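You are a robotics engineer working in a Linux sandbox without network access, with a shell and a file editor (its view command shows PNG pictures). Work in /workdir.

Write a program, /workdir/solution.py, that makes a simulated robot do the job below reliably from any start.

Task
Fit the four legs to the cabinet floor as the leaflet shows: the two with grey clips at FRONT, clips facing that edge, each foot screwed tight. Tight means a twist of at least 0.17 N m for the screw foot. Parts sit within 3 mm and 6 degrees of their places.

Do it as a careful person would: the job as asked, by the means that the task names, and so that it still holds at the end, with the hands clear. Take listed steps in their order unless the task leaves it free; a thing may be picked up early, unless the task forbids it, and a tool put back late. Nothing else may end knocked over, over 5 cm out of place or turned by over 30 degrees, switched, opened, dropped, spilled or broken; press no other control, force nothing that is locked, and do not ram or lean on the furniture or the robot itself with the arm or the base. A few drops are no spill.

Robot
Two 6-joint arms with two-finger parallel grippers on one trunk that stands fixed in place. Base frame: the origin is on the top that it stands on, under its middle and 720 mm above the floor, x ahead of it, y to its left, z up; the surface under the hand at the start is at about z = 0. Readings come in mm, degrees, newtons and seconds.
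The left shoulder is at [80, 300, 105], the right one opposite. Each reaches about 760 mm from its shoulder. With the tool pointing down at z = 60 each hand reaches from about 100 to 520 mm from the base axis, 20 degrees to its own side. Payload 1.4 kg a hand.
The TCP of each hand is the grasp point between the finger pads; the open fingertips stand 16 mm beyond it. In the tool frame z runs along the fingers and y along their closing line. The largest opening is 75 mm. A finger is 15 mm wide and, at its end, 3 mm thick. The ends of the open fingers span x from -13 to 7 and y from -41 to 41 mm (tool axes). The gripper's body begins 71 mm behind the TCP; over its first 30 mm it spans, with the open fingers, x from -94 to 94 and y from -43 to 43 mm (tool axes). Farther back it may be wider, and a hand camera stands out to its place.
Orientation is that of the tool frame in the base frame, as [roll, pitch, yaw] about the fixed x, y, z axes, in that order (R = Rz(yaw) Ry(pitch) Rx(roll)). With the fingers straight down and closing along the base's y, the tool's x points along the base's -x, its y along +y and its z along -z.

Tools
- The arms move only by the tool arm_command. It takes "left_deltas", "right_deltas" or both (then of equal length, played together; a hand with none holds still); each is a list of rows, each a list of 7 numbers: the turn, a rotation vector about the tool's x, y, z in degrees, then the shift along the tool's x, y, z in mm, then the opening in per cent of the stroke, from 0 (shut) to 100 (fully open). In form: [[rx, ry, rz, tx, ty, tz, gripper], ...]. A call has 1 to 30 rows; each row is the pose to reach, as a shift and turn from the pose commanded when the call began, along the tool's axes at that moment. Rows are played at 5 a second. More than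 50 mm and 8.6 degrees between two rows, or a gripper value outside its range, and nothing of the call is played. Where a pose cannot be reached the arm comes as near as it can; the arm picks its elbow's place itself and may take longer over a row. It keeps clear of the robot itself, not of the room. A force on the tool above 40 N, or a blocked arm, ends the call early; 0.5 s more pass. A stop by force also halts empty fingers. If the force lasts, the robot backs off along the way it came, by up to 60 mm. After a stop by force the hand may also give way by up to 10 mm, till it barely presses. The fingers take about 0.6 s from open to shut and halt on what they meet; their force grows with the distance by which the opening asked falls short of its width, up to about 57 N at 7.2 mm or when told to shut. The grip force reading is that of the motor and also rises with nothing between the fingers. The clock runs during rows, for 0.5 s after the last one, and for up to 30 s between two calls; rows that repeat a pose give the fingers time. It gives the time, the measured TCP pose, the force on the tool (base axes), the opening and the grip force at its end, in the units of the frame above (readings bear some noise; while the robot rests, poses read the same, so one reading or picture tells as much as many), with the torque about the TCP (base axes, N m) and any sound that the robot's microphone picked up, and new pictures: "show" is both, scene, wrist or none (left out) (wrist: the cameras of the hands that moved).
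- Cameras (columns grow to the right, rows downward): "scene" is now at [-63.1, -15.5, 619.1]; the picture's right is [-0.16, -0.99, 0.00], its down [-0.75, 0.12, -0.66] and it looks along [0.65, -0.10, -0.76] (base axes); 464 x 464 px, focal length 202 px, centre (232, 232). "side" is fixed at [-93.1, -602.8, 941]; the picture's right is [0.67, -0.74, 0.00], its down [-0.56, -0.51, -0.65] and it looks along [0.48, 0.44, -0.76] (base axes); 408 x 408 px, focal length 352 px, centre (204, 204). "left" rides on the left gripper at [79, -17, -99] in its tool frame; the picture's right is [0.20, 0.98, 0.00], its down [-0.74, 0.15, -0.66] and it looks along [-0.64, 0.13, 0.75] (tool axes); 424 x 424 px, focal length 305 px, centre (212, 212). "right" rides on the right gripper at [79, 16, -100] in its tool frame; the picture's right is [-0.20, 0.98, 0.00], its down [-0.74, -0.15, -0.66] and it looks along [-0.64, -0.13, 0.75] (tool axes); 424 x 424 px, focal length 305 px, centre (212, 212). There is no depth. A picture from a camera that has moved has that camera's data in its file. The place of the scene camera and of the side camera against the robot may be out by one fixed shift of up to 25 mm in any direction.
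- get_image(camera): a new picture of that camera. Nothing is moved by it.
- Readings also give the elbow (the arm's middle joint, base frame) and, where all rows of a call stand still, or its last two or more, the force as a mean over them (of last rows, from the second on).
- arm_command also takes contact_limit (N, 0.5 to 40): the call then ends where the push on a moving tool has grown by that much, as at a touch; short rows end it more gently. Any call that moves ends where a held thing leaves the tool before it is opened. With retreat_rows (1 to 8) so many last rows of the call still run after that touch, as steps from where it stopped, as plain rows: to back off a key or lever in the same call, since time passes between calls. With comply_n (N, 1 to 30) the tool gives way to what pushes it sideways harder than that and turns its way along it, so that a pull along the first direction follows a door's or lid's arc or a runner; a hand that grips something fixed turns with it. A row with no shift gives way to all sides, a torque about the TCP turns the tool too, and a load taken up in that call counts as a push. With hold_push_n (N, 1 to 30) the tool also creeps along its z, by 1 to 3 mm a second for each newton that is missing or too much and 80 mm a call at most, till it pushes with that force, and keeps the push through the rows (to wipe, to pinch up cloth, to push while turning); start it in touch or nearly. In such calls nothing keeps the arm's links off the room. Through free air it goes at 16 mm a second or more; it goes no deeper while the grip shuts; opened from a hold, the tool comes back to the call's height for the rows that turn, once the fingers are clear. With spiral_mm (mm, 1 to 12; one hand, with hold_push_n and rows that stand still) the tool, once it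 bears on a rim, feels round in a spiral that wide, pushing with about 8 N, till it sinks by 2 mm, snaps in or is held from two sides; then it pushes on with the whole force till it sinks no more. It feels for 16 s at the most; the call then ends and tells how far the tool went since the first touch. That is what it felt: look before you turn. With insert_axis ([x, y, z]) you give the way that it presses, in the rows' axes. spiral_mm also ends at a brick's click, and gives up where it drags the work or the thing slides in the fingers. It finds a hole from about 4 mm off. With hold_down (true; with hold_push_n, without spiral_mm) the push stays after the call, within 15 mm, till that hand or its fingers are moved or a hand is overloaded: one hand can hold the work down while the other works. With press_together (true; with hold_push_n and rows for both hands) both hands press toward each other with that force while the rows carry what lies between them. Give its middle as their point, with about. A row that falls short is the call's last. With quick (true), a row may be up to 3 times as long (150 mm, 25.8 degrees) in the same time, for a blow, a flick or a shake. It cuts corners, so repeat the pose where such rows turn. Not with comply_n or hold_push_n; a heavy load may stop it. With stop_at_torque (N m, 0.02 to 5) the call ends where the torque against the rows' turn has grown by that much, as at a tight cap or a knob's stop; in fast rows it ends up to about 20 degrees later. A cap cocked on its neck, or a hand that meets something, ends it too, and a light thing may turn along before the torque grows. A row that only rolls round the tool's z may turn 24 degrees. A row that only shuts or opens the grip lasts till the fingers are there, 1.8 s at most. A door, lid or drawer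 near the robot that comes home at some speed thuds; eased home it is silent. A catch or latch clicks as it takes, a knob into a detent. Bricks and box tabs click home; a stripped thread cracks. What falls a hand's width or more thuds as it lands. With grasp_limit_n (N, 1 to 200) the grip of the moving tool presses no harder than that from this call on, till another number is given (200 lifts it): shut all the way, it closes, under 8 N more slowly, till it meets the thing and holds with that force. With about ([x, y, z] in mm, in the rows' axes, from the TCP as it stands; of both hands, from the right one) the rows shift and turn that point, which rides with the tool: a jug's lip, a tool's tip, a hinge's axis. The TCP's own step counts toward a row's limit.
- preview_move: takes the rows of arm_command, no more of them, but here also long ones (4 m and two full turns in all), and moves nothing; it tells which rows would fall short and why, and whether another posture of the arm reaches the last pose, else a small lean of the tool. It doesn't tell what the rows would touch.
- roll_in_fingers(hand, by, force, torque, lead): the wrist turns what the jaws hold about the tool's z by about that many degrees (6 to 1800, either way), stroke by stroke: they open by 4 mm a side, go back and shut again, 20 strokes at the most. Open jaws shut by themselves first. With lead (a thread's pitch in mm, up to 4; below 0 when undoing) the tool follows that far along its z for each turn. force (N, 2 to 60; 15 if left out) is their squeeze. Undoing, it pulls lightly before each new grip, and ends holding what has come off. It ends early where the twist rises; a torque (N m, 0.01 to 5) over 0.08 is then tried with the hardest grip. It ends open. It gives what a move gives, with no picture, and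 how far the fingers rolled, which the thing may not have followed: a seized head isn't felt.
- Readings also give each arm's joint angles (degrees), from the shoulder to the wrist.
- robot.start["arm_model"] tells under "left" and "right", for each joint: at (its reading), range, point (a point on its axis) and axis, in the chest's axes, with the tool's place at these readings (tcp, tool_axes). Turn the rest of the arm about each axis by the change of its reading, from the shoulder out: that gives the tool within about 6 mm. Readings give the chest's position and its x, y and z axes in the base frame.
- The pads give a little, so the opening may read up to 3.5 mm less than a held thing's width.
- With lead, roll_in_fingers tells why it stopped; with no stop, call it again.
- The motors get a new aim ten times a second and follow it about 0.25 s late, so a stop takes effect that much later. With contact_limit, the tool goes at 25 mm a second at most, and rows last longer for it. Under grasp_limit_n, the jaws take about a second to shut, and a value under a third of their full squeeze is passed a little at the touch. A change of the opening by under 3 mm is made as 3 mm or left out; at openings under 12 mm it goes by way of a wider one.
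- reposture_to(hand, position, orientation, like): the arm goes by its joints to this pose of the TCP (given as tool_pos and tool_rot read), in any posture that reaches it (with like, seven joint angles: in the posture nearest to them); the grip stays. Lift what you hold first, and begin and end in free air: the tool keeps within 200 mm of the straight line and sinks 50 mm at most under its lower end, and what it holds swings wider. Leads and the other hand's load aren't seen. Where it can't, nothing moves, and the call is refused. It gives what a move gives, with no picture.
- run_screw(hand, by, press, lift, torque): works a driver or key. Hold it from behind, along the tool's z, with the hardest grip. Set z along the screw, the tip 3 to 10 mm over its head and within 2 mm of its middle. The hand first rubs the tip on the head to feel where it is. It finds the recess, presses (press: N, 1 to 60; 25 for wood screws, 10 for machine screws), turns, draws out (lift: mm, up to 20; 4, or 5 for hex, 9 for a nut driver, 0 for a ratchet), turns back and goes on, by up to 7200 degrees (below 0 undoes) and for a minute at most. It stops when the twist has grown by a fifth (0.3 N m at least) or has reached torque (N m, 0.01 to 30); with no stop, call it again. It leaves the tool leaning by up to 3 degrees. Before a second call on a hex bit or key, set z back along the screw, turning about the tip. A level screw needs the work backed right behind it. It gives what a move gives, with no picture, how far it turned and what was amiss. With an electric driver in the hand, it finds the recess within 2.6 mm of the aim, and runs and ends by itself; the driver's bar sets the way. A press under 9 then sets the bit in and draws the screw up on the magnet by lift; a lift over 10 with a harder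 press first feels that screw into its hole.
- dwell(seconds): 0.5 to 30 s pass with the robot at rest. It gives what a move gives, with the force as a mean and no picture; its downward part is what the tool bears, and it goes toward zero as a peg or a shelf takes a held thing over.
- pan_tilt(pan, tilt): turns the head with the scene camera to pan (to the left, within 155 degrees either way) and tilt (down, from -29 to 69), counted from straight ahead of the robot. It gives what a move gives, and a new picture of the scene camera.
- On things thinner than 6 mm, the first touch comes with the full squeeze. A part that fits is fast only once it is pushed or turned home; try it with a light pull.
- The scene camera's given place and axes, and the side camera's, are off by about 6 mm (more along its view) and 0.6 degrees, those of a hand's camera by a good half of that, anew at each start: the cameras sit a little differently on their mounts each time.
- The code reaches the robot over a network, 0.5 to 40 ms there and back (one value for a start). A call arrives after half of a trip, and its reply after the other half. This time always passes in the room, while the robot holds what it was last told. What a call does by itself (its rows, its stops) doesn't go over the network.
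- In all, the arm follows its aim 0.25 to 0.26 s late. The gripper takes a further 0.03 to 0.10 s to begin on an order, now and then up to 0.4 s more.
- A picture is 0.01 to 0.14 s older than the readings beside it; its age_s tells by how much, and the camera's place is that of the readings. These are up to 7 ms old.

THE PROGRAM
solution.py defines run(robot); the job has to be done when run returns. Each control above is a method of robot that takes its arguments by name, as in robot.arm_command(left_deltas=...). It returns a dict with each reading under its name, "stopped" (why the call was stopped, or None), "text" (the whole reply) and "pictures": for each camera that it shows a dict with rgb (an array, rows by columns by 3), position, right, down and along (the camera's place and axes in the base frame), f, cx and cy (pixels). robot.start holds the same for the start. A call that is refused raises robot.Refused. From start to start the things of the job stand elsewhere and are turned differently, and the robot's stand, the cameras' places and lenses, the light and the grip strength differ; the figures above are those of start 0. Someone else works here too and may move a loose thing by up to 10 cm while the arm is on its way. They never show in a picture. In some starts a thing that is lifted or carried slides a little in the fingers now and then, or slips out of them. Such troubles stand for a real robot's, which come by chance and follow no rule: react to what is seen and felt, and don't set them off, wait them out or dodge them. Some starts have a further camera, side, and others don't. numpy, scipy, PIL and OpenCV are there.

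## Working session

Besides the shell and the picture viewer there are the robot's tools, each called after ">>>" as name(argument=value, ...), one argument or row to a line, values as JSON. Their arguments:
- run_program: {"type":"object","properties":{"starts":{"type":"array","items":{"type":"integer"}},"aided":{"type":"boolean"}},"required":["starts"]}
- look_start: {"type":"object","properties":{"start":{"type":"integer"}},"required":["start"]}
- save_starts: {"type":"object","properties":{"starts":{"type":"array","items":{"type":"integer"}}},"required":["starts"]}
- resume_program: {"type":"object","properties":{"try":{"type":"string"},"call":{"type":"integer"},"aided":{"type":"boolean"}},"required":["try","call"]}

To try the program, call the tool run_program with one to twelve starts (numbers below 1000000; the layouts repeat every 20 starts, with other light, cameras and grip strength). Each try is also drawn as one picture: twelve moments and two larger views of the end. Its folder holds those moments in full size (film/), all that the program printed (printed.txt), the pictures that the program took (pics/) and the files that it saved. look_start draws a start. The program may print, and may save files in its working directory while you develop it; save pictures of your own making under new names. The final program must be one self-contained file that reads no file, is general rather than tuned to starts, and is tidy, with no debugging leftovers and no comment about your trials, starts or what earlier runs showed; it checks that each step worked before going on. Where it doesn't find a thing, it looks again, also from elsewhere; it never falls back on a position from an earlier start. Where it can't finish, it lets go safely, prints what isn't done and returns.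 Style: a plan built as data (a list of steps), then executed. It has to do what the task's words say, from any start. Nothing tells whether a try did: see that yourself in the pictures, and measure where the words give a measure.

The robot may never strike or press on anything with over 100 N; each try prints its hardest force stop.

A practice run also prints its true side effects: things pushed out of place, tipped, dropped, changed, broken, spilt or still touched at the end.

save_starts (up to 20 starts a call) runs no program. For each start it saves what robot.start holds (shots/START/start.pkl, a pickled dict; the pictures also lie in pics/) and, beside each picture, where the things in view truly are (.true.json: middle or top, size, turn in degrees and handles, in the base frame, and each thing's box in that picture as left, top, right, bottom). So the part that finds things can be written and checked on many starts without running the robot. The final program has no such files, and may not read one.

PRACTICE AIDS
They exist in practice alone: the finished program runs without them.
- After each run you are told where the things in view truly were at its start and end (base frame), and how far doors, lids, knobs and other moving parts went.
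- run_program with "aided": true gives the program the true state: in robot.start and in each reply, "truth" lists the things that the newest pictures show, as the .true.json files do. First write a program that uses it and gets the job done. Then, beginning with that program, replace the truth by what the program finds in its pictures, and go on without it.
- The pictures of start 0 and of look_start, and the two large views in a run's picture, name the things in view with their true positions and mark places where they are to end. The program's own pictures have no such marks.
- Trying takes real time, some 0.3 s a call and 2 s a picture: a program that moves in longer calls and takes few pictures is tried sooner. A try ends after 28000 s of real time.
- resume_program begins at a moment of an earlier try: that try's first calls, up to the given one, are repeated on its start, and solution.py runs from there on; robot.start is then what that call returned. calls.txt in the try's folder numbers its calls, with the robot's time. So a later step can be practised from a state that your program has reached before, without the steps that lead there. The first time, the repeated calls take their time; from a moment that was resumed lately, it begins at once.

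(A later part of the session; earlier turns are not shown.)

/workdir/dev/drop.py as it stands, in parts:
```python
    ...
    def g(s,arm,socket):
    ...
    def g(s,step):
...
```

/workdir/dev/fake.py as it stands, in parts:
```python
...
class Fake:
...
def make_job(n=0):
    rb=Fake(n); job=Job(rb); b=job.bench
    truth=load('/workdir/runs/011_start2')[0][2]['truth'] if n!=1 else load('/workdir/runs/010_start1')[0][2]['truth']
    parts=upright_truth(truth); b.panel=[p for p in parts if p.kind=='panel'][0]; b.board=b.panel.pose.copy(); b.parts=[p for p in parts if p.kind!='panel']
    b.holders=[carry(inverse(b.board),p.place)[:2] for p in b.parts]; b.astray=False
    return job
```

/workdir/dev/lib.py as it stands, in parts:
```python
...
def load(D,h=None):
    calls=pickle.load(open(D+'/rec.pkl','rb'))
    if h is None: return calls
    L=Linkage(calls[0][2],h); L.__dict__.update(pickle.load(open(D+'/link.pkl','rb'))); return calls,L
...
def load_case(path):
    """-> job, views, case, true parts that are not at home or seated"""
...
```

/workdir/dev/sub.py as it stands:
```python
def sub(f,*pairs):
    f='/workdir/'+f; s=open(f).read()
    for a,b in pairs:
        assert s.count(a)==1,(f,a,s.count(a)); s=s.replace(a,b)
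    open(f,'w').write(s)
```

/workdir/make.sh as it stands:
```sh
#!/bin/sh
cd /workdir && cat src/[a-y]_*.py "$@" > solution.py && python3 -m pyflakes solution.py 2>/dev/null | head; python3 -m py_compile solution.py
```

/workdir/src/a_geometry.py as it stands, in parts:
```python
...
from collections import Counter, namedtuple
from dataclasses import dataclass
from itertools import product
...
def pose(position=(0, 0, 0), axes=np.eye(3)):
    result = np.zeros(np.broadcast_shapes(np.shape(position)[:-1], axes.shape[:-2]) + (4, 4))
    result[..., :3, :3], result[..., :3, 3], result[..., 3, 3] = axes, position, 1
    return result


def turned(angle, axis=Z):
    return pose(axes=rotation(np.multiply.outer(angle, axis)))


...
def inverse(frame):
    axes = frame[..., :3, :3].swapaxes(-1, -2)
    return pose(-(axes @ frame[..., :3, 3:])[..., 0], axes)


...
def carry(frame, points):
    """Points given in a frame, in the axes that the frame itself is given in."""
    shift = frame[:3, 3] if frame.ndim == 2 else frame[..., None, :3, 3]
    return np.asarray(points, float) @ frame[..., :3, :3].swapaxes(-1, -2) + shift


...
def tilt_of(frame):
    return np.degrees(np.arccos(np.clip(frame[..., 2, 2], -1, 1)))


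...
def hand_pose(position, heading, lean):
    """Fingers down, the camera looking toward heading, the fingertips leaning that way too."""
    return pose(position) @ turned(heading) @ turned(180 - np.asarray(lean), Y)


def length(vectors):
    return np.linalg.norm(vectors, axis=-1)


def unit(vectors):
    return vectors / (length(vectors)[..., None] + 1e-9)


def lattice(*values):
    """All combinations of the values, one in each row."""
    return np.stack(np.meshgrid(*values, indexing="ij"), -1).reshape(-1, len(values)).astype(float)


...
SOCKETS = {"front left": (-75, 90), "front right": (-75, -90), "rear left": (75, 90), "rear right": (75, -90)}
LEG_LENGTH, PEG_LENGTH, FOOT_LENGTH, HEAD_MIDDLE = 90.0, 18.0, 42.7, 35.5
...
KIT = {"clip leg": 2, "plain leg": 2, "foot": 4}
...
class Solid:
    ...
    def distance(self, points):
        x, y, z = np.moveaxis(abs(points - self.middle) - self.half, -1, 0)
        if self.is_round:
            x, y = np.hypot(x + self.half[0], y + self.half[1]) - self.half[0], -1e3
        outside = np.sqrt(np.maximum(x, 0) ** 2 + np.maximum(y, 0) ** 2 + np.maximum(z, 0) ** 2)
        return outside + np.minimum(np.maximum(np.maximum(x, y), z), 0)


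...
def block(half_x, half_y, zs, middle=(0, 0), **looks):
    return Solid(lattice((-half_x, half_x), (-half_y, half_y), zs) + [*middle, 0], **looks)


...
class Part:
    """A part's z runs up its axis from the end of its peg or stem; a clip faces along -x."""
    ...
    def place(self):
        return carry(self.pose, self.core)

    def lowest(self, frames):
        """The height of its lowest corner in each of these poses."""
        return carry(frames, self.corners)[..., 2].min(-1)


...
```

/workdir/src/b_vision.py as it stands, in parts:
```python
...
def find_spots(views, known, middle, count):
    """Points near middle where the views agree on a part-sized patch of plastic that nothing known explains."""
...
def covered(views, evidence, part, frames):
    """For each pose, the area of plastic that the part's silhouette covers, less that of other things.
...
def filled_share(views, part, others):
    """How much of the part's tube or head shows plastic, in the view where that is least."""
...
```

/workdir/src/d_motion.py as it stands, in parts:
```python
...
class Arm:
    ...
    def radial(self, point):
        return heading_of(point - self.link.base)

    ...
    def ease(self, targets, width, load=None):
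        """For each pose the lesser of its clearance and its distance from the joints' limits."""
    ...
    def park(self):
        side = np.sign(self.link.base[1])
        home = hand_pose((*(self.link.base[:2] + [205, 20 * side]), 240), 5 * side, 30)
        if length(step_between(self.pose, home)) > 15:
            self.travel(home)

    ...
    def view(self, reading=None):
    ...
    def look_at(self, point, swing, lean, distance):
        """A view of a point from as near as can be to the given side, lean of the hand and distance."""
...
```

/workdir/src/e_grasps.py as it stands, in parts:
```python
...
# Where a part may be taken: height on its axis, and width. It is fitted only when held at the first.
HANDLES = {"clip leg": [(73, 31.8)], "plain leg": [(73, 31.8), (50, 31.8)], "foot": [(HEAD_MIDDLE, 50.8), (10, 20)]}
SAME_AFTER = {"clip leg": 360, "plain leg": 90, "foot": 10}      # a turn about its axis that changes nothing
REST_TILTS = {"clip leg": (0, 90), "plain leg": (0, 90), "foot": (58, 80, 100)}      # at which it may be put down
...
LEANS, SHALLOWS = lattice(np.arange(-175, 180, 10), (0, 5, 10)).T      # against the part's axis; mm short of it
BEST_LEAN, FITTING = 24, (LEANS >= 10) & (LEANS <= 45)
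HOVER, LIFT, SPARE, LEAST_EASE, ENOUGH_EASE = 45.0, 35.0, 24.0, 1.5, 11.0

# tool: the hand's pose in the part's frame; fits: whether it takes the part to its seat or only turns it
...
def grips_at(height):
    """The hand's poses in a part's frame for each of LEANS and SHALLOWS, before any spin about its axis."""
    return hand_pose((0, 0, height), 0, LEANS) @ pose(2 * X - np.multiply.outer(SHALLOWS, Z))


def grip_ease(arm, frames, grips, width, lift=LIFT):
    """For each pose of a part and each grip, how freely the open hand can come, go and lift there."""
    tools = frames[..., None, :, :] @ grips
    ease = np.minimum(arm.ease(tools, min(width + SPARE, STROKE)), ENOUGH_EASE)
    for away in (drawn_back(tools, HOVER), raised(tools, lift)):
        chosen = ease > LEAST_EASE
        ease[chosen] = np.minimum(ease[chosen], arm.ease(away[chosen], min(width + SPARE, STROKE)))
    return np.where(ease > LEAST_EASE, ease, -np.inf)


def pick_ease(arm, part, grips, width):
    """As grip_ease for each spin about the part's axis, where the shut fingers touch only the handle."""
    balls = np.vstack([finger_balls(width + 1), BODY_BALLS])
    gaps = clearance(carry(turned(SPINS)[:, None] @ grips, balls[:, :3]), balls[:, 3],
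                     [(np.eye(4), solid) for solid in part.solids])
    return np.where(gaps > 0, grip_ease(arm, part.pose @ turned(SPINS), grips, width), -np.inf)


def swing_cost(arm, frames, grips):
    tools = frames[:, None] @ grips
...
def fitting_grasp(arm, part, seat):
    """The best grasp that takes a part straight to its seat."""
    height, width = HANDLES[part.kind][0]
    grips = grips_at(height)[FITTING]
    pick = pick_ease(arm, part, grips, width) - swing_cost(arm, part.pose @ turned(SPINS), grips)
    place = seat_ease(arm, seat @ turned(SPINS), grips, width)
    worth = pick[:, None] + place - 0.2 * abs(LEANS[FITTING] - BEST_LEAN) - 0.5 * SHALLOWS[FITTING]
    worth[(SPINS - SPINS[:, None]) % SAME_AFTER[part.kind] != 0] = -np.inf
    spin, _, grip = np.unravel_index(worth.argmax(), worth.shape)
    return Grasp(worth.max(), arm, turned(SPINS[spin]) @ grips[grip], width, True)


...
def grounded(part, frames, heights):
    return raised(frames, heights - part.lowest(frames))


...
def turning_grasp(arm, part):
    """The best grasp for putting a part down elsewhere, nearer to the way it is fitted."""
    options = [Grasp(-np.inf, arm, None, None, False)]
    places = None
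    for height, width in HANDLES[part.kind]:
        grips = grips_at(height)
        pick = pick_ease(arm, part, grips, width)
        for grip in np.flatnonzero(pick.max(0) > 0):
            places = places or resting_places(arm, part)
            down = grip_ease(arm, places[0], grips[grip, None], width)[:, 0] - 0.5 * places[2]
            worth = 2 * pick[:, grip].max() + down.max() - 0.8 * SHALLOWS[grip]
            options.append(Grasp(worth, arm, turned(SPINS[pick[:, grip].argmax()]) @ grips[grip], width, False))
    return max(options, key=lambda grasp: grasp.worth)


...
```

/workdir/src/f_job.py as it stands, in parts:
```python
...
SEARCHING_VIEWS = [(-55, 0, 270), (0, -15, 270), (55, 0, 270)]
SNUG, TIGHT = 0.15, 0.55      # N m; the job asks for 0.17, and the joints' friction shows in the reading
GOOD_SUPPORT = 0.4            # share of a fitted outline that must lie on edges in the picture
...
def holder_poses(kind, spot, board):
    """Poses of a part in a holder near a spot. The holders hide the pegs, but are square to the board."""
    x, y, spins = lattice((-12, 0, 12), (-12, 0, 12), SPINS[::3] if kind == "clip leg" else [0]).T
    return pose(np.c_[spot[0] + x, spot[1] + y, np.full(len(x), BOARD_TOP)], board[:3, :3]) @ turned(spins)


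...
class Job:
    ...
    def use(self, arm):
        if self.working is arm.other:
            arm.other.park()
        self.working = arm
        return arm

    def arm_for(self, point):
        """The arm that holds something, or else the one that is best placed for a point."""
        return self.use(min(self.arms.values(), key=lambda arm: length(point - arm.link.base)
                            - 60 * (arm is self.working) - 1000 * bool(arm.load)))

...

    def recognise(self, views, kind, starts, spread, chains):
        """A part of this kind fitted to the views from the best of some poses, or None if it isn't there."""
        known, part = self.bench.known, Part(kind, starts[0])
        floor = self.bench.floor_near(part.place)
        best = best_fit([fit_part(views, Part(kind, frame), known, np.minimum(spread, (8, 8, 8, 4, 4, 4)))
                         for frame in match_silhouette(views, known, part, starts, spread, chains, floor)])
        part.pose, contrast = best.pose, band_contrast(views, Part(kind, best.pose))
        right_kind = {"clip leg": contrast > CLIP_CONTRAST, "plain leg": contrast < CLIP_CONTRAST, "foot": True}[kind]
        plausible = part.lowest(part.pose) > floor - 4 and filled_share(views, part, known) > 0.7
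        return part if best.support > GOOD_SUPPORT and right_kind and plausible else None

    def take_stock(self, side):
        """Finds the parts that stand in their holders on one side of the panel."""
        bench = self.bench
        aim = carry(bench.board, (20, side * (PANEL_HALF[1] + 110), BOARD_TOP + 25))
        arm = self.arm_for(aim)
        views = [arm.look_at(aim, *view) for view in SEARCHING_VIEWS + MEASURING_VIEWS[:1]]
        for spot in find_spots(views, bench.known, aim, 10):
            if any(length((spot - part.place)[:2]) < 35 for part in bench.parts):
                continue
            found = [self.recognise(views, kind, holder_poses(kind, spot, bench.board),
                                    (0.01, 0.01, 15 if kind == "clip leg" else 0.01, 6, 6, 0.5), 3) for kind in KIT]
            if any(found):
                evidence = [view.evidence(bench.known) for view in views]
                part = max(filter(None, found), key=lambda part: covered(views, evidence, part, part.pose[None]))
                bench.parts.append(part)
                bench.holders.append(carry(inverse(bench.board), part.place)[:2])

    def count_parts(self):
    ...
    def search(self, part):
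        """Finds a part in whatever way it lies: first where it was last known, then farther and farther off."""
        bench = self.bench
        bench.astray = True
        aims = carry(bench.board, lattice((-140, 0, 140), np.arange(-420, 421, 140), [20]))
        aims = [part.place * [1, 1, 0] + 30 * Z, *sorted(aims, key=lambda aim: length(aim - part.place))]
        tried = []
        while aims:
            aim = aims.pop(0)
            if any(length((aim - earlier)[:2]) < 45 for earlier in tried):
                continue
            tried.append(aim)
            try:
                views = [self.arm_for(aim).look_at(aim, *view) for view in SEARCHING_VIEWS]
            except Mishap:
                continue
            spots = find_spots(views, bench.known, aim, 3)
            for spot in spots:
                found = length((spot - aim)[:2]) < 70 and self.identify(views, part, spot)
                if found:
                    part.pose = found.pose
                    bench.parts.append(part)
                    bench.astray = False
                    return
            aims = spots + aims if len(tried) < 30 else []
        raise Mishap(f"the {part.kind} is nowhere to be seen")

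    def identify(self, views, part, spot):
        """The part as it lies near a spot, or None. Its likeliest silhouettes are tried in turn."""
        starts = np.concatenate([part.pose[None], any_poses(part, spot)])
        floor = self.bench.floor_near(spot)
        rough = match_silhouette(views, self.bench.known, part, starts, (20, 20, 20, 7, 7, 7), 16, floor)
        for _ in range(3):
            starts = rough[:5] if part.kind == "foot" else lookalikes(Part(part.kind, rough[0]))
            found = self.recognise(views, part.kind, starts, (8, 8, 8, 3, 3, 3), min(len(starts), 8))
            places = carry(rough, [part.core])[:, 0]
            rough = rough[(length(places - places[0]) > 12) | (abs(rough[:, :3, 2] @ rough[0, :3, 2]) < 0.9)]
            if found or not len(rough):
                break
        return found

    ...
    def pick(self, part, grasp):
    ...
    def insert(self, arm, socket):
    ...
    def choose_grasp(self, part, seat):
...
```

```bash
cd /workdir && python3 - <<'E'
import sys; sys.path.insert(0,'dev')
from sub import sub
sub('src/f_job.py',
('''    def recognise(self, views, kind, starts, spread, chains):''','''    def recognise(self, views, kind, starts, spread, chains, sureness):'''),
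('''        plausible = part.lowest(part.pose) > floor - 4 and filled_share(views, part, known) > 0.7
        return part if best.support > GOOD_SUPPORT and right_kind and plausible else None
''','''        sure = best.count > 60 and best.support * filled_share(views, part, known) > sureness
        return part if sure and right_kind and part.lowest(part.pose) > floor - 4 else None
'''),
('''            found = [self.recognise(views, kind, holder_poses(kind, spot, bench.board),
                                    (0.01, 0.01, 15 if kind == "clip leg" else 0.01, 6, 6, 0.5), 3) for kind in KIT]
            if any(found):
                evidence = [view.evidence(bench.known) for view in views]
                part = max(filter(None, found), key=lambda part: covered(views, evidence, part, part.pose[None]))
                bench.parts.append(part)
                bench.holders.append(carry(inverse(bench.board), part.place)[:2])
''','''            for kind in KIT:
                spread = (0.01, 0.01, 15 if kind == "clip leg" else 0.01, 6, 6, 0.5)
                part = self.recognise(views, kind, holder_poses(kind, spot, bench.board), spread, 3, 0.5)
                if part:
                    bench.parts.append(part)
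                    bench.holders.append(carry(inverse(bench.board), part.place)[:2])
                    break
'''),
('''(8, 8, 8, 3, 3, 3), min(len(starts), 8))''','''(8, 8, 8, 3, 3, 3), min(len(starts), 8), 0.38)'''),
('''            try:
                views = [self.arm_for(aim).look_at(aim, *view) for view in SEARCHING_VIEWS]
            except Mishap:
                continue
            spots = find_spots(views, bench.known, aim, 3)
''','''            views = self.look_round(aim)
            spots = [spot for spot in find_spots(views, bench.known, aim, 4)
                     if SEARCH_AREA.distance(carry(inverse(bench.board), spot)) < 0]
'''),
('''    def recognise(''','''    def look_round(self, point):
        """Views of a point from as many sides as an arm can get to."""
        arm, views = self.arm_for(point), []
        for side in SEARCHING_VIEWS:
            with suppress(Mishap):
                views.append(arm.look_at(point, *side))
        return views

    def recognise('''),
('''SNUG, TIGHT''','''SEARCH_AREA = block(230, 480, (-50, 200), (-20, 0))      # about the board
SNUG, TIGHT'''))
sub('src/a_geometry.py',('from dataclasses','from contextlib import suppress\nfrom dataclasses'))
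E
cd dev; cat > t17.py <<'E'
"""planner on the found poses"""
from fake import *
import fake,lib
todo=pickle.load(open('/workdir/cases/list.pk','rb')); seen=[]
def job_for(n):
    f,k=todo[n]; j0,views,c,loose,Ls=load_case(f); job=Job(Fake(0)); b=job.bench; b.__dict__.update(j0.bench.__dict__); b.astray=False
    for h in Ls: job.arms[h].link=Ls[h]
    for a in job.arms.values(): a.park()
    part=Part(loose[k]['kind'],pickle.load(open(f'/workdir/cases/found_{n}.pk','rb')))
    b.parts=[p for p in b.parts if length(p.place-part.place)>20]+[part]
    return job,part,f
if __name__=='__main__':
  for n in (list(map(int,sys.argv[3].split(','))) if len(sys.argv)>3 else range(len(todo)))[int(sys.argv[1])::int(sys.argv[2])]:
    if not glob.glob(f'/workdir/cases/found_{n}.pk'): continue
    job,part,f=job_for(n); b=job.bench
    if tilt_of(part.pose)<10: continue
    free=[s for s in SOCKETS if (s.startswith('front') or part.kind!='clip leg') and (s.startswith('rear') or part.kind!='plain leg')]
    def taken(s,k): return any(length(p.place-carry(b.seat(k,s),p.core))<15 for p in b.parts if ('foot' in p.kind)==('foot' in k))
    free=[s for s in free if not taken(s,part.kind)] or free
    seat=min((b.seat(part.kind,s) for s in free),key=lambda s:length(s[:3,3]-part.place)); t0=time.process_time()
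    try: g=job.choose_grasp(part,seat); r=f"{g.arm.hand} worth {g.worth:.0f} at {g.tool[:3,3].round()} lean {180-tilt_of(g.tool):.0f} fits {g.fits}"
    except Mishap as e: r='NO GRASP'
    print(n,f[15:-4],part.kind,part.place.round(),'tilt %.0f'%tilt_of(part.pose),r,'cpu %.0f'%(time.process_time()-t0),flush=True)
E
export OMP_NUM_THREADS=1 OPENBLAS_NUM_THREADS=1; (python3 t17.py 0 2 > a.txt & python3 t17.py 1 2 > b.txt; wait); cat a.txt b.txt | sort -n | cut -d' ' -f1,3- | sed -E 's/ +/ /g'
```

```text
1 clip leg [316. 92. 33.] tilt 86 left worth 10 at [ -2. -10. 70.] lean 95 fits False cpu 3
2 clip leg [317. 90. 34.] tilt 86 left worth 10 at [ -2. -10. 70.] lean 95 fits False cpu 3
3 clip leg [288. 185. 29.] tilt 89 left worth 19 at [ 0. -7. 80.] lean 55 fits False cpu 2
5 clip leg [ 205. -283. 39.] tilt 89 right worth 8 at [ 5. 1. 74.] lean 105 fits False cpu 3
6 clip leg [ 297. -450. 29.] tilt 89 right worth 38 at [ 1. -0. 71.] lean 55 fits False cpu 4
8 plain leg [390. 91. 29.] tilt 92 NO GRASP cpu 1
9 plain leg [389. 91. 29.] tilt 93 NO GRASP cpu 1
10 foot [350. -18. 43.] tilt 174 left worth -4 at [-1. -6. 2.] lean 135 fits False cpu 6
11 foot [349. -17. 46.] tilt 173 left worth -4 at [-6. 1. 2.] lean 135 fits False cpu 6
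12 foot [290. 193. 33.] tilt 60 left worth 12 at [-2. 4. 38.] lean 45 fits True cpu 0
13 foot [ 473. -285. 41.] tilt 40 right worth 36 at [ 1. 1. 34.] lean 65 fits False cpu 5
14 foot [ 353. -444. 24.] tilt 60 right worth 15 at [-1. 1. 34.] lean 35 fits True cpu 0
15 foot [ 269. -294. 36.] tilt 63 right worth 17 at [ 1. 1. 35.] lean 25 fits True cpu 0
18 plain leg [240. -18. 65.] tilt 85 right worth 38 at [-1. 0. 75.] lean 55 fits False cpu 7
19 plain leg [286. 193. 27.] tilt 92 left worth 21 at [-0. -9. 54.] lean 55 fits False cpu 4
20 plain leg [286. 193. 27.] tilt 92 left worth 22 at [-0. -9. 54.] lean 55 fits False cpu 4
22 foot [ 248. -351. 43.] tilt 21 right worth 19 at [ 1. -2. 35.] lean 25 fits True cpu 0
23 clip leg [ 262. -278. 38.] tilt 94 right worth 16 at [ 0. 5. 74.] lean 55 fits False cpu 3
24 foot [ 247. -351. 44.] tilt 21 right worth 20 at [ 1. -2. 35.] lean 25 fits True cpu 0
25 plain leg [ 382. -219. 53.] tilt 50 right worth 14 at [-0. -2. 72.] lean 35 fits True cpu 0
26 clip leg [344. 126. 35.] tilt 101 left worth 20 at [-1. -7. 80.] lean 55 fits False cpu 2
28 clip leg [346. 125. 32.] tilt 97 left worth 11 at [-2. -7. 80.] lean 55 fits False cpu 2
29 clip leg [345. 125. 32.] tilt 97 left worth 13 at [-2. -7. 80.] lean 55 fits False cpu 2
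30 foot [ 415. -399. 27.] tilt 58 right worth 25 at [-5. -3. 44.] lean 45 fits False cpu 4
31 foot [ 279. -440. 26.] tilt 58 right worth 18 at [-2. -0. 35.] lean 25 fits True cpu 0
33 plain leg [328. -81. 47.] tilt 92 right worth 17 at [-4. -6. 80.] lean 55 fits False cpu 6
35 plain leg [ 385. -247. 39.] tilt 95 right worth 17 at [-1. -3. 78.] lean 55 fits False cpu 5
36 plain leg [ 386. -247. 39.] tilt 94 right worth 13 at [ 7. 0. 80.] lean 55 fits False cpu 6
38 clip leg [391. -25. 58.] tilt 68 left worth 26 at [ 0. -1. 83.] lean 15 fits False cpu 4
39 clip leg [390. -26. 59.] tilt 67 left worth 26 at [ 0. -1. 83.] lean 15 fits False cpu 4
42 foot [335. 93. 36.] tilt 52 left worth 29 at [ 0. 10. 38.] lean 85 fits False cpu 9
43 foot [280. 204. 34.] tilt 58 left worth 14 at [-0. -5. 38.] lean 35 fits True cpu 0
44 foot [ 473. -207. 17.] tilt 175 right worth -7 at [-1. -4. 1.] lean 145 fits False cpu 5
45 foot [ 477. -210. 20.] tilt 175 right worth -7 at [2. 4. 1.] lean 145 fits False cpu 5
46 foot [ 409. -281. 37.] tilt 58 right worth 9 at [-0. -5. 38.] lean 45 fits True cpu 1
49 foot [ 268. -319. 43.] tilt 13 right worth 19 at [-0. -2. 35.] lean 25 fits True cpu 0
52 plain leg [398. 120. 32.] tilt 91 left worth 3 at [ 5. -8. 76.] lean 85 fits False cpu 2
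53 plain leg [400. 120. 29.] tilt 97 NO GRASP cpu 1
54 plain leg [294. 216. 29.] tilt 91 left worth 22 at [ 6. -7. 54.] lean 55 fits False cpu 6
56 foot [434. 107. 37.] tilt 51 left worth 11 at [ 1. 2. 34.] lean 35 fits True cpu 0
57 foot [297. 178. 24.] tilt 178 left worth -7 at [4. 4. 2.] lean 135 fits False cpu 7
58 foot [298. 223. 35.] tilt 60 left worth 13 at [ 0. 1. 34.] lean 45 fits True cpu 0
59 foot [ 487. -283. 25.] tilt 59 right worth 21 at [ 0. -0. 37.] lean 75 fits False cpu 5
60 foot [ 301. -422. 24.] tilt 57 right worth 16 at [ 1. -2. 35.] lean 25 fits True cpu 0
61 foot [ 387. -229. 39.] tilt 57 right worth 15 at [ 2. -0. 34.] lean 35 fits True cpu 0
```

```bash
cd /workdir/dev; cat > t18.py <<'E'
from t17 import *
import lib
for n in (8,9,53,52,23,1,5):
    job,part,f=job_for(n); arm=job.arms['left' if part.place[1]>-75 else 'right']; out=[]
    for spare in (24,16,10):
        lib.SPARE=spare; lib.LEAST_EASE=-3
        out.append(f'sp{spare}: '+' '.join('%4.1f'%pick_ease(arm,part,grips_at(h),31.8).max() for h in (30,40,50,60,73,82)))
    print(n,' | '.join(out),flush=True)
E
python3 t18.py; grep -B14 -A3 "MISHAP pick the clip leg slipped" ../runs/016_start2/log.txt | cut -c1-190
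```

```text
8 sp24: -inf -0.5 -0.0 -0.0  1.0  1.3 | sp16: -inf -0.5 -0.0 -0.0  0.4  2.1 | sp10: -inf -0.5 -0.0 -0.0  0.1  3.5
9 sp24: -inf -0.2 -0.0 -0.1  0.4  0.7 | sp16: -inf -0.2 -0.0 -0.1 -0.1  2.3 | sp10: -inf -0.2 -0.0 -0.1  0.1  3.0
53 sp24: -inf -0.9 -inf -2.3  0.1 -0.9 | sp16: -inf -0.9 -inf -2.3 -0.4 -0.5 | sp10: -inf -0.1 -2.5 -2.3 -1.1  0.3
52 sp24: -inf -1.5 -1.7 -1.0  3.4 -0.0 | sp16: -inf -1.3 -1.6 -1.2  3.9  0.4 | sp10: -inf  0.7 -1.4 -1.0  3.3  1.8
23 sp24: -inf -inf -inf -inf  6.5  7.0 | sp16: -inf -inf -inf -inf  6.1  7.0 | sp10: -inf -inf -inf -inf  5.1  5.1
1 sp24: -inf -inf -inf -0.1  6.5 11.0 | sp16: -inf -inf -inf -inf  6.3  8.2 | sp10: -inf -inf -inf -2.9  5.1  5.2
5 sp24: -inf -inf -inf -inf  5.7  3.1 | sp16: -inf -inf -inf -inf  5.7  4.7 | sp10: -inf -inf -inf -inf  4.3  4.2
> check_panel
  35 l t135 rows 9 at [260.7 -14.9 177.7] hd -55 err 0.5 0.5 F [-1.3, 0.3, -0.9] Mz 0.03 w 75.1   
   fit panel 1  support 0.94 439 moved [-0.   0.   0.1  0.9  0.2  0. ]
< check_panel  cpu 0.9
> choose_grasp clip leg
< choose_grasp clip leg left worth 9.4 at [-1.7 -9.6 70.1] lean 95 fits False cpu 1.9
> pick clip leg
  36 l t142 rows 19 at [319.1 115.1  86.2] hd 48 err 0.7 2.7 F [-0.7, -1.0, 0.4] Mz -0.03 w 56.0   
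   fit clip leg 1  support 0.61 218 moved [-0.4  0.3 -0.2 -0.7  0.   0.1]
  37 l t143 rows 2 at [317.4 112.4  87.5] hd 49 err 0.1 1.4 F [0.2, -1.0, 0.1] Mz 0.03 w 56.0   
  38 l t146 rows 4 at [330.3 112.6  45.5] hd 49 err 0.5 1.5 F [0.6, -0.1, 0.7] Mz 0.01 w 56.0 {'contact_limit': 10}  
  39 l t147 rows 2 at [329.9 111.9  43.1] hd 49 err 0.3 1.2 F [1.1, 0.1, 0.1] Mz -0.01 w 56.0 {'contact_limit': 10}  
  40 l t148 rows 1 at [329.9 112.   43.1] hd 49 err 0.3 1.2 F [-0.5, 1.2, -0.8] Mz -0.01 w 30.4   
  41 l t149 rows 4 at [329.4 111.8  77.2] hd 49 err 0.1 1.0 F [-0.6, -0.7, -1.6] Mz 0.02 w 0.0  stopped in row 4 (left hand): the held thing left the tool; the commanded pose is now the meas
MISHAP pick the clip leg slipped out of the left hand
MISHAP fit the clip leg slipped out of the left hand
  42 l t150 rows 1 at [329.5 112.   77. ] hd 49 err 0.0 0.3 F [0.8, -0.8, 0.3] Mz 0.0 w 75.1   
> fit clip leg front left
```

```bash
cd /workdir && python3 - <<'E'
import sys; sys.path.insert(0,'dev')
from sub import sub
sub('src/e_grasps.py',
('''HANDLES = {"clip leg": [(73, 31.8)], "plain leg": [(73, 31.8), (50, 31.8)], "foot": [(HEAD_MIDDLE, 50.8), (10, 20)]}
''','''HANDLES = {"clip leg": [(73, 31.8), (81, 31.8)], "plain leg": [(73, 31.8), (81, 31.8), (50, 31.8)],
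           "foot": [(HEAD_MIDDLE, 50.8), (10, 20)]}
'''),
('''HOVER, LIFT, SPARE, LEAST_EASE, ENOUGH_EASE = 45.0, 35.0, 24.0, 1.5, 11.0
''','''HOVER, LIFT, SPARE = 45.0, 35.0, 24.0
BRUSHING, LEAST_EASE, ENOUGH_EASE = -1.0, 1.5, 11.0      # brushing is for a part wedged in among other things
'''),
('''def grip_ease(arm, frames, grips, width, lift=LIFT):''','''def grip_ease(arm, frames, grips, width, lift=LIFT, least=LEAST_EASE):'''),
('''        chosen = ease > LEAST_EASE
''','''        chosen = ease > least
'''),
('''    return np.where(ease > LEAST_EASE, ease, -np.inf)
''','''    return np.where(ease > least, ease - 5 * np.maximum(LEAST_EASE - ease, 0), -np.inf)
'''),
('''def pick_ease(arm, part, grips, width):''','''def pick_ease(arm, part, grips, width, least=LEAST_EASE):'''),
('''grips, width), -np.inf)


def swing''','''grips, width, least=least), -np.inf)


def swing'''),
('''        pick = pick_ease(arm, part, grips, width)
        for grip in np.flatnonzero(pick.max(0) > 0):''','''        pick = pick_ease(arm, part, grips, width, BRUSHING)
        for grip in np.flatnonzero(pick.max(0) > -np.inf):'''),
('''            worth = 2 * pick[:, grip].max() + down.max() - 0.8 * SHALLOWS[grip]
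''','''            worth = 2 * pick[:, grip].max() + down.max() - 0.8 * SHALLOWS[grip] - 0.5 * max(height - 73, 0)
'''))
E
cd dev; export OMP_NUM_THREADS=1 OPENBLAS_NUM_THREADS=1; (python3 t17.py 0 2 1,3,5,8,9,23,33,52,53,57 > a.txt & python3 t17.py 1 2 1,3,5,8,9,23,33,52,53,57 > b.txt; wait); cat a.txt b.txt | sort -n | cut -d' ' -f1,3- | sed -E 's/ +/ /g'
cat > t19.py <<'E'
"""where can the arms look, and where can they take lying parts"""
from fake import *
job=make_job(); b=job.bench
for a in job.arms.values(): a.park(); a.view=lambda *k:1
job.working=job.arms['left']; b.astray=True
for x in (120,160,200,480,520):
    print(x,[len(job.look_round(np.array([x,y,25.]))) for y in range(-500,451,70)],flush=True)
E
python3 t19.py
```

```text
1 clip leg [316. 92. 33.] tilt 86 left worth 15 at [ -2. -10. 80.] lean 85 fits False cpu 5
3 clip leg [288. 185. 29.] tilt 89 left worth 20 at [-0. -9. 85.] lean 55 fits False cpu 6
5 clip leg [ 205. -283. 39.] tilt 89 right worth 8 at [ 5. 1. 74.] lean 105 fits False cpu 4
8 plain leg [390. 91. 29.] tilt 92 left worth -7 at [10. 2. 76.] lean 85 fits False cpu 5
9 plain leg [389. 91. 29.] tilt 93 left worth -7 at [ 2. 9. 54.] lean 55 fits False cpu 5
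23 clip leg [ 262. -278. 38.] tilt 94 right worth 16 at [ 0. 5. 74.] lean 55 fits False cpu 5
33 plain leg [328. -81. 47.] tilt 92 right worth 17 at [-4. -6. 80.] lean 55 fits False cpu 8
52 plain leg [398. 120. 32.] tilt 91 left worth 3 at [ 5. -8. 76.] lean 85 fits False cpu 3
53 plain leg [400. 120. 29.] tilt 97 left worth -17 at [-5. 9. 74.] lean 95 fits False cpu 4
57 foot [297. 178. 24.] tilt 178 left worth -7 at [4. 4. 2.] lean 135 fits False cpu 7
120 [0, 0, 0, 0, 0, 0, 0, 1, 0, 0, 0, 0, 0, 0]
160 [3, 0, 0, 0, 0, 0, 2, 3, 1, 0, 0, 0, 0, 0]
200 [3, 0, 0, 0, 0, 1, 3, 3, 3, 1, 0, 0, 0, 0]
480 [3, 3, 3, 3, 3, 3, 3, 3, 3, 3, 3, 3, 3, 3]
520 [3, 3, 3, 3, 3, 3, 3, 3, 3, 3, 3, 3, 3, 3]
```

```bash
cd /workdir/dev; cat > t20.py <<'E'
from fake import *
job=make_job(); b=job.bench
for a in job.arms.values(): a.park()
b.astray=True; arm=job.arms['right']; print(arm.link.low,arm.link.high,arm.link.base)
for point in ([160,-243,25.],[200,-300,25.],[160,-330,25.]):
  point=np.array(point)
  for sy in (-.25,-.5):
    g=lattice(np.arange(-180,180,15),np.arange(-60,41,6),np.arange(200,450,25)); sw,le,di=g.T
    tools=hand_pose((0,0,0),arm.radial(point)+sw,le); cams=tools@arm.link.mount; s=cams[:,:3,:3]@unit(np.array([0,sy,1]))
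    tools[:,:3,3]=point-s*di[:,None]-cams[:,:3,3]; ok=arm.ease(tools,75)>6
    print(point,sy,ok.sum(),{int(k):(int(le[ok&(sw==k)].max()),int(le[ok&(sw==k)].min()),int(di[ok&(sw==k)].min())) for k in np.unique(sw[ok])})
# grasps near the base
b.astray=False
for p in ([160,-243],[200,-300],[160,-330],[150,-180],[160,243]):
  out=[]
  for kind,tilt in (('foot',60),('plain leg',90)):
    for hd in (0,90,180,270):
        part=Part(kind,np.eye(4)); part.pose=grounded(part,pose((*p,0))@turned(hd)@turned(tilt,Y)@pose(-part.core),0); b.parts.append(part)
        out.append(max(max(pick_ease(a,part,grips_at(h),w,BRUSHING).max() for h,w in HANDLES[kind]) for a in job.arms.values())); b.parts.remove(part)
  print(p,np.array(out).round(),flush=True)
E
python3 t20.py
```

```text
[-148.  -88.    2.  -88.    2. -118.] [173. 118. 175.  88. 178. 118.] [  59.9 -300.    64. ]
[ 160. -243.   25.] -0.25 0 {}
[ 160. -243.   25.] -0.5 0 {}
[ 200. -300.   25.] -0.25 0 {}
[ 200. -300.   25.] -0.5 0 {}
[ 160. -330.   25.] -0.25 0 {}
[ 160. -330.   25.] -0.5 0 {}
[160, -243] [-inf   3. -inf   2. -11.   2. -inf   2.]
[200, -300] [ -9.  -0. -inf  -3.  -8.   4. -13.   4.]
[160, -330] [  3.   6. -13.   9.   2.   2. -inf   7.]
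[150, -180] [6. 2. 6. 2. 6. 9. 6. 8.]
[160, 243] [11.  5.  9.  7. 11.  2. 10.  3.]
```

```bash
cd /workdir && python3 - <<'E'
import sys; sys.path.insert(0,'dev')
from sub import sub
sub('src/f_job.py',
('''        """Views of a point from as many sides as an arm can get to."""
        arm, views = self.arm_for(point), []
        for side in SEARCHING_VIEWS:
            with suppress(Mishap):
                views.append(arm.look_at(point, *side))
        return views
''','''        """Views of a point from several sides. An arm cannot see close to its own base, but the other may."""
        nearer, views = self.arm_for(point), []
        for arm in (nearer, nearer.other):
            if len(views) < 2:
                for side in SEARCHING_VIEWS:
                    with suppress(Mishap):
                        views.append(self.use(arm).look_at(point, *side))
        return views
'''))
E
cd dev; sed -i 's/for x in (120,160,200,480,520)/for x in (120,160,200,240)/' t19.py; python3 t19.py
```

```text
120 [0, 0, 2, 2, 3, 3, 3, 2, 3, 3, 3, 2, 2, 2]
160 [3, 1, 2, 2, 3, 3, 2, 3, 4, 3, 3, 3, 2, 2]
200 [3, 2, 2, 2, 3, 4, 3, 3, 3, 4, 3, 2, 2, 2]
240 [3, 3, 2, 2, 3, 3, 3, 3, 3, 3, 4, 2, 2, 3]
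```

```bash
cd /workdir && ./make.sh dev/trace.py
```

```text
(no output)
```

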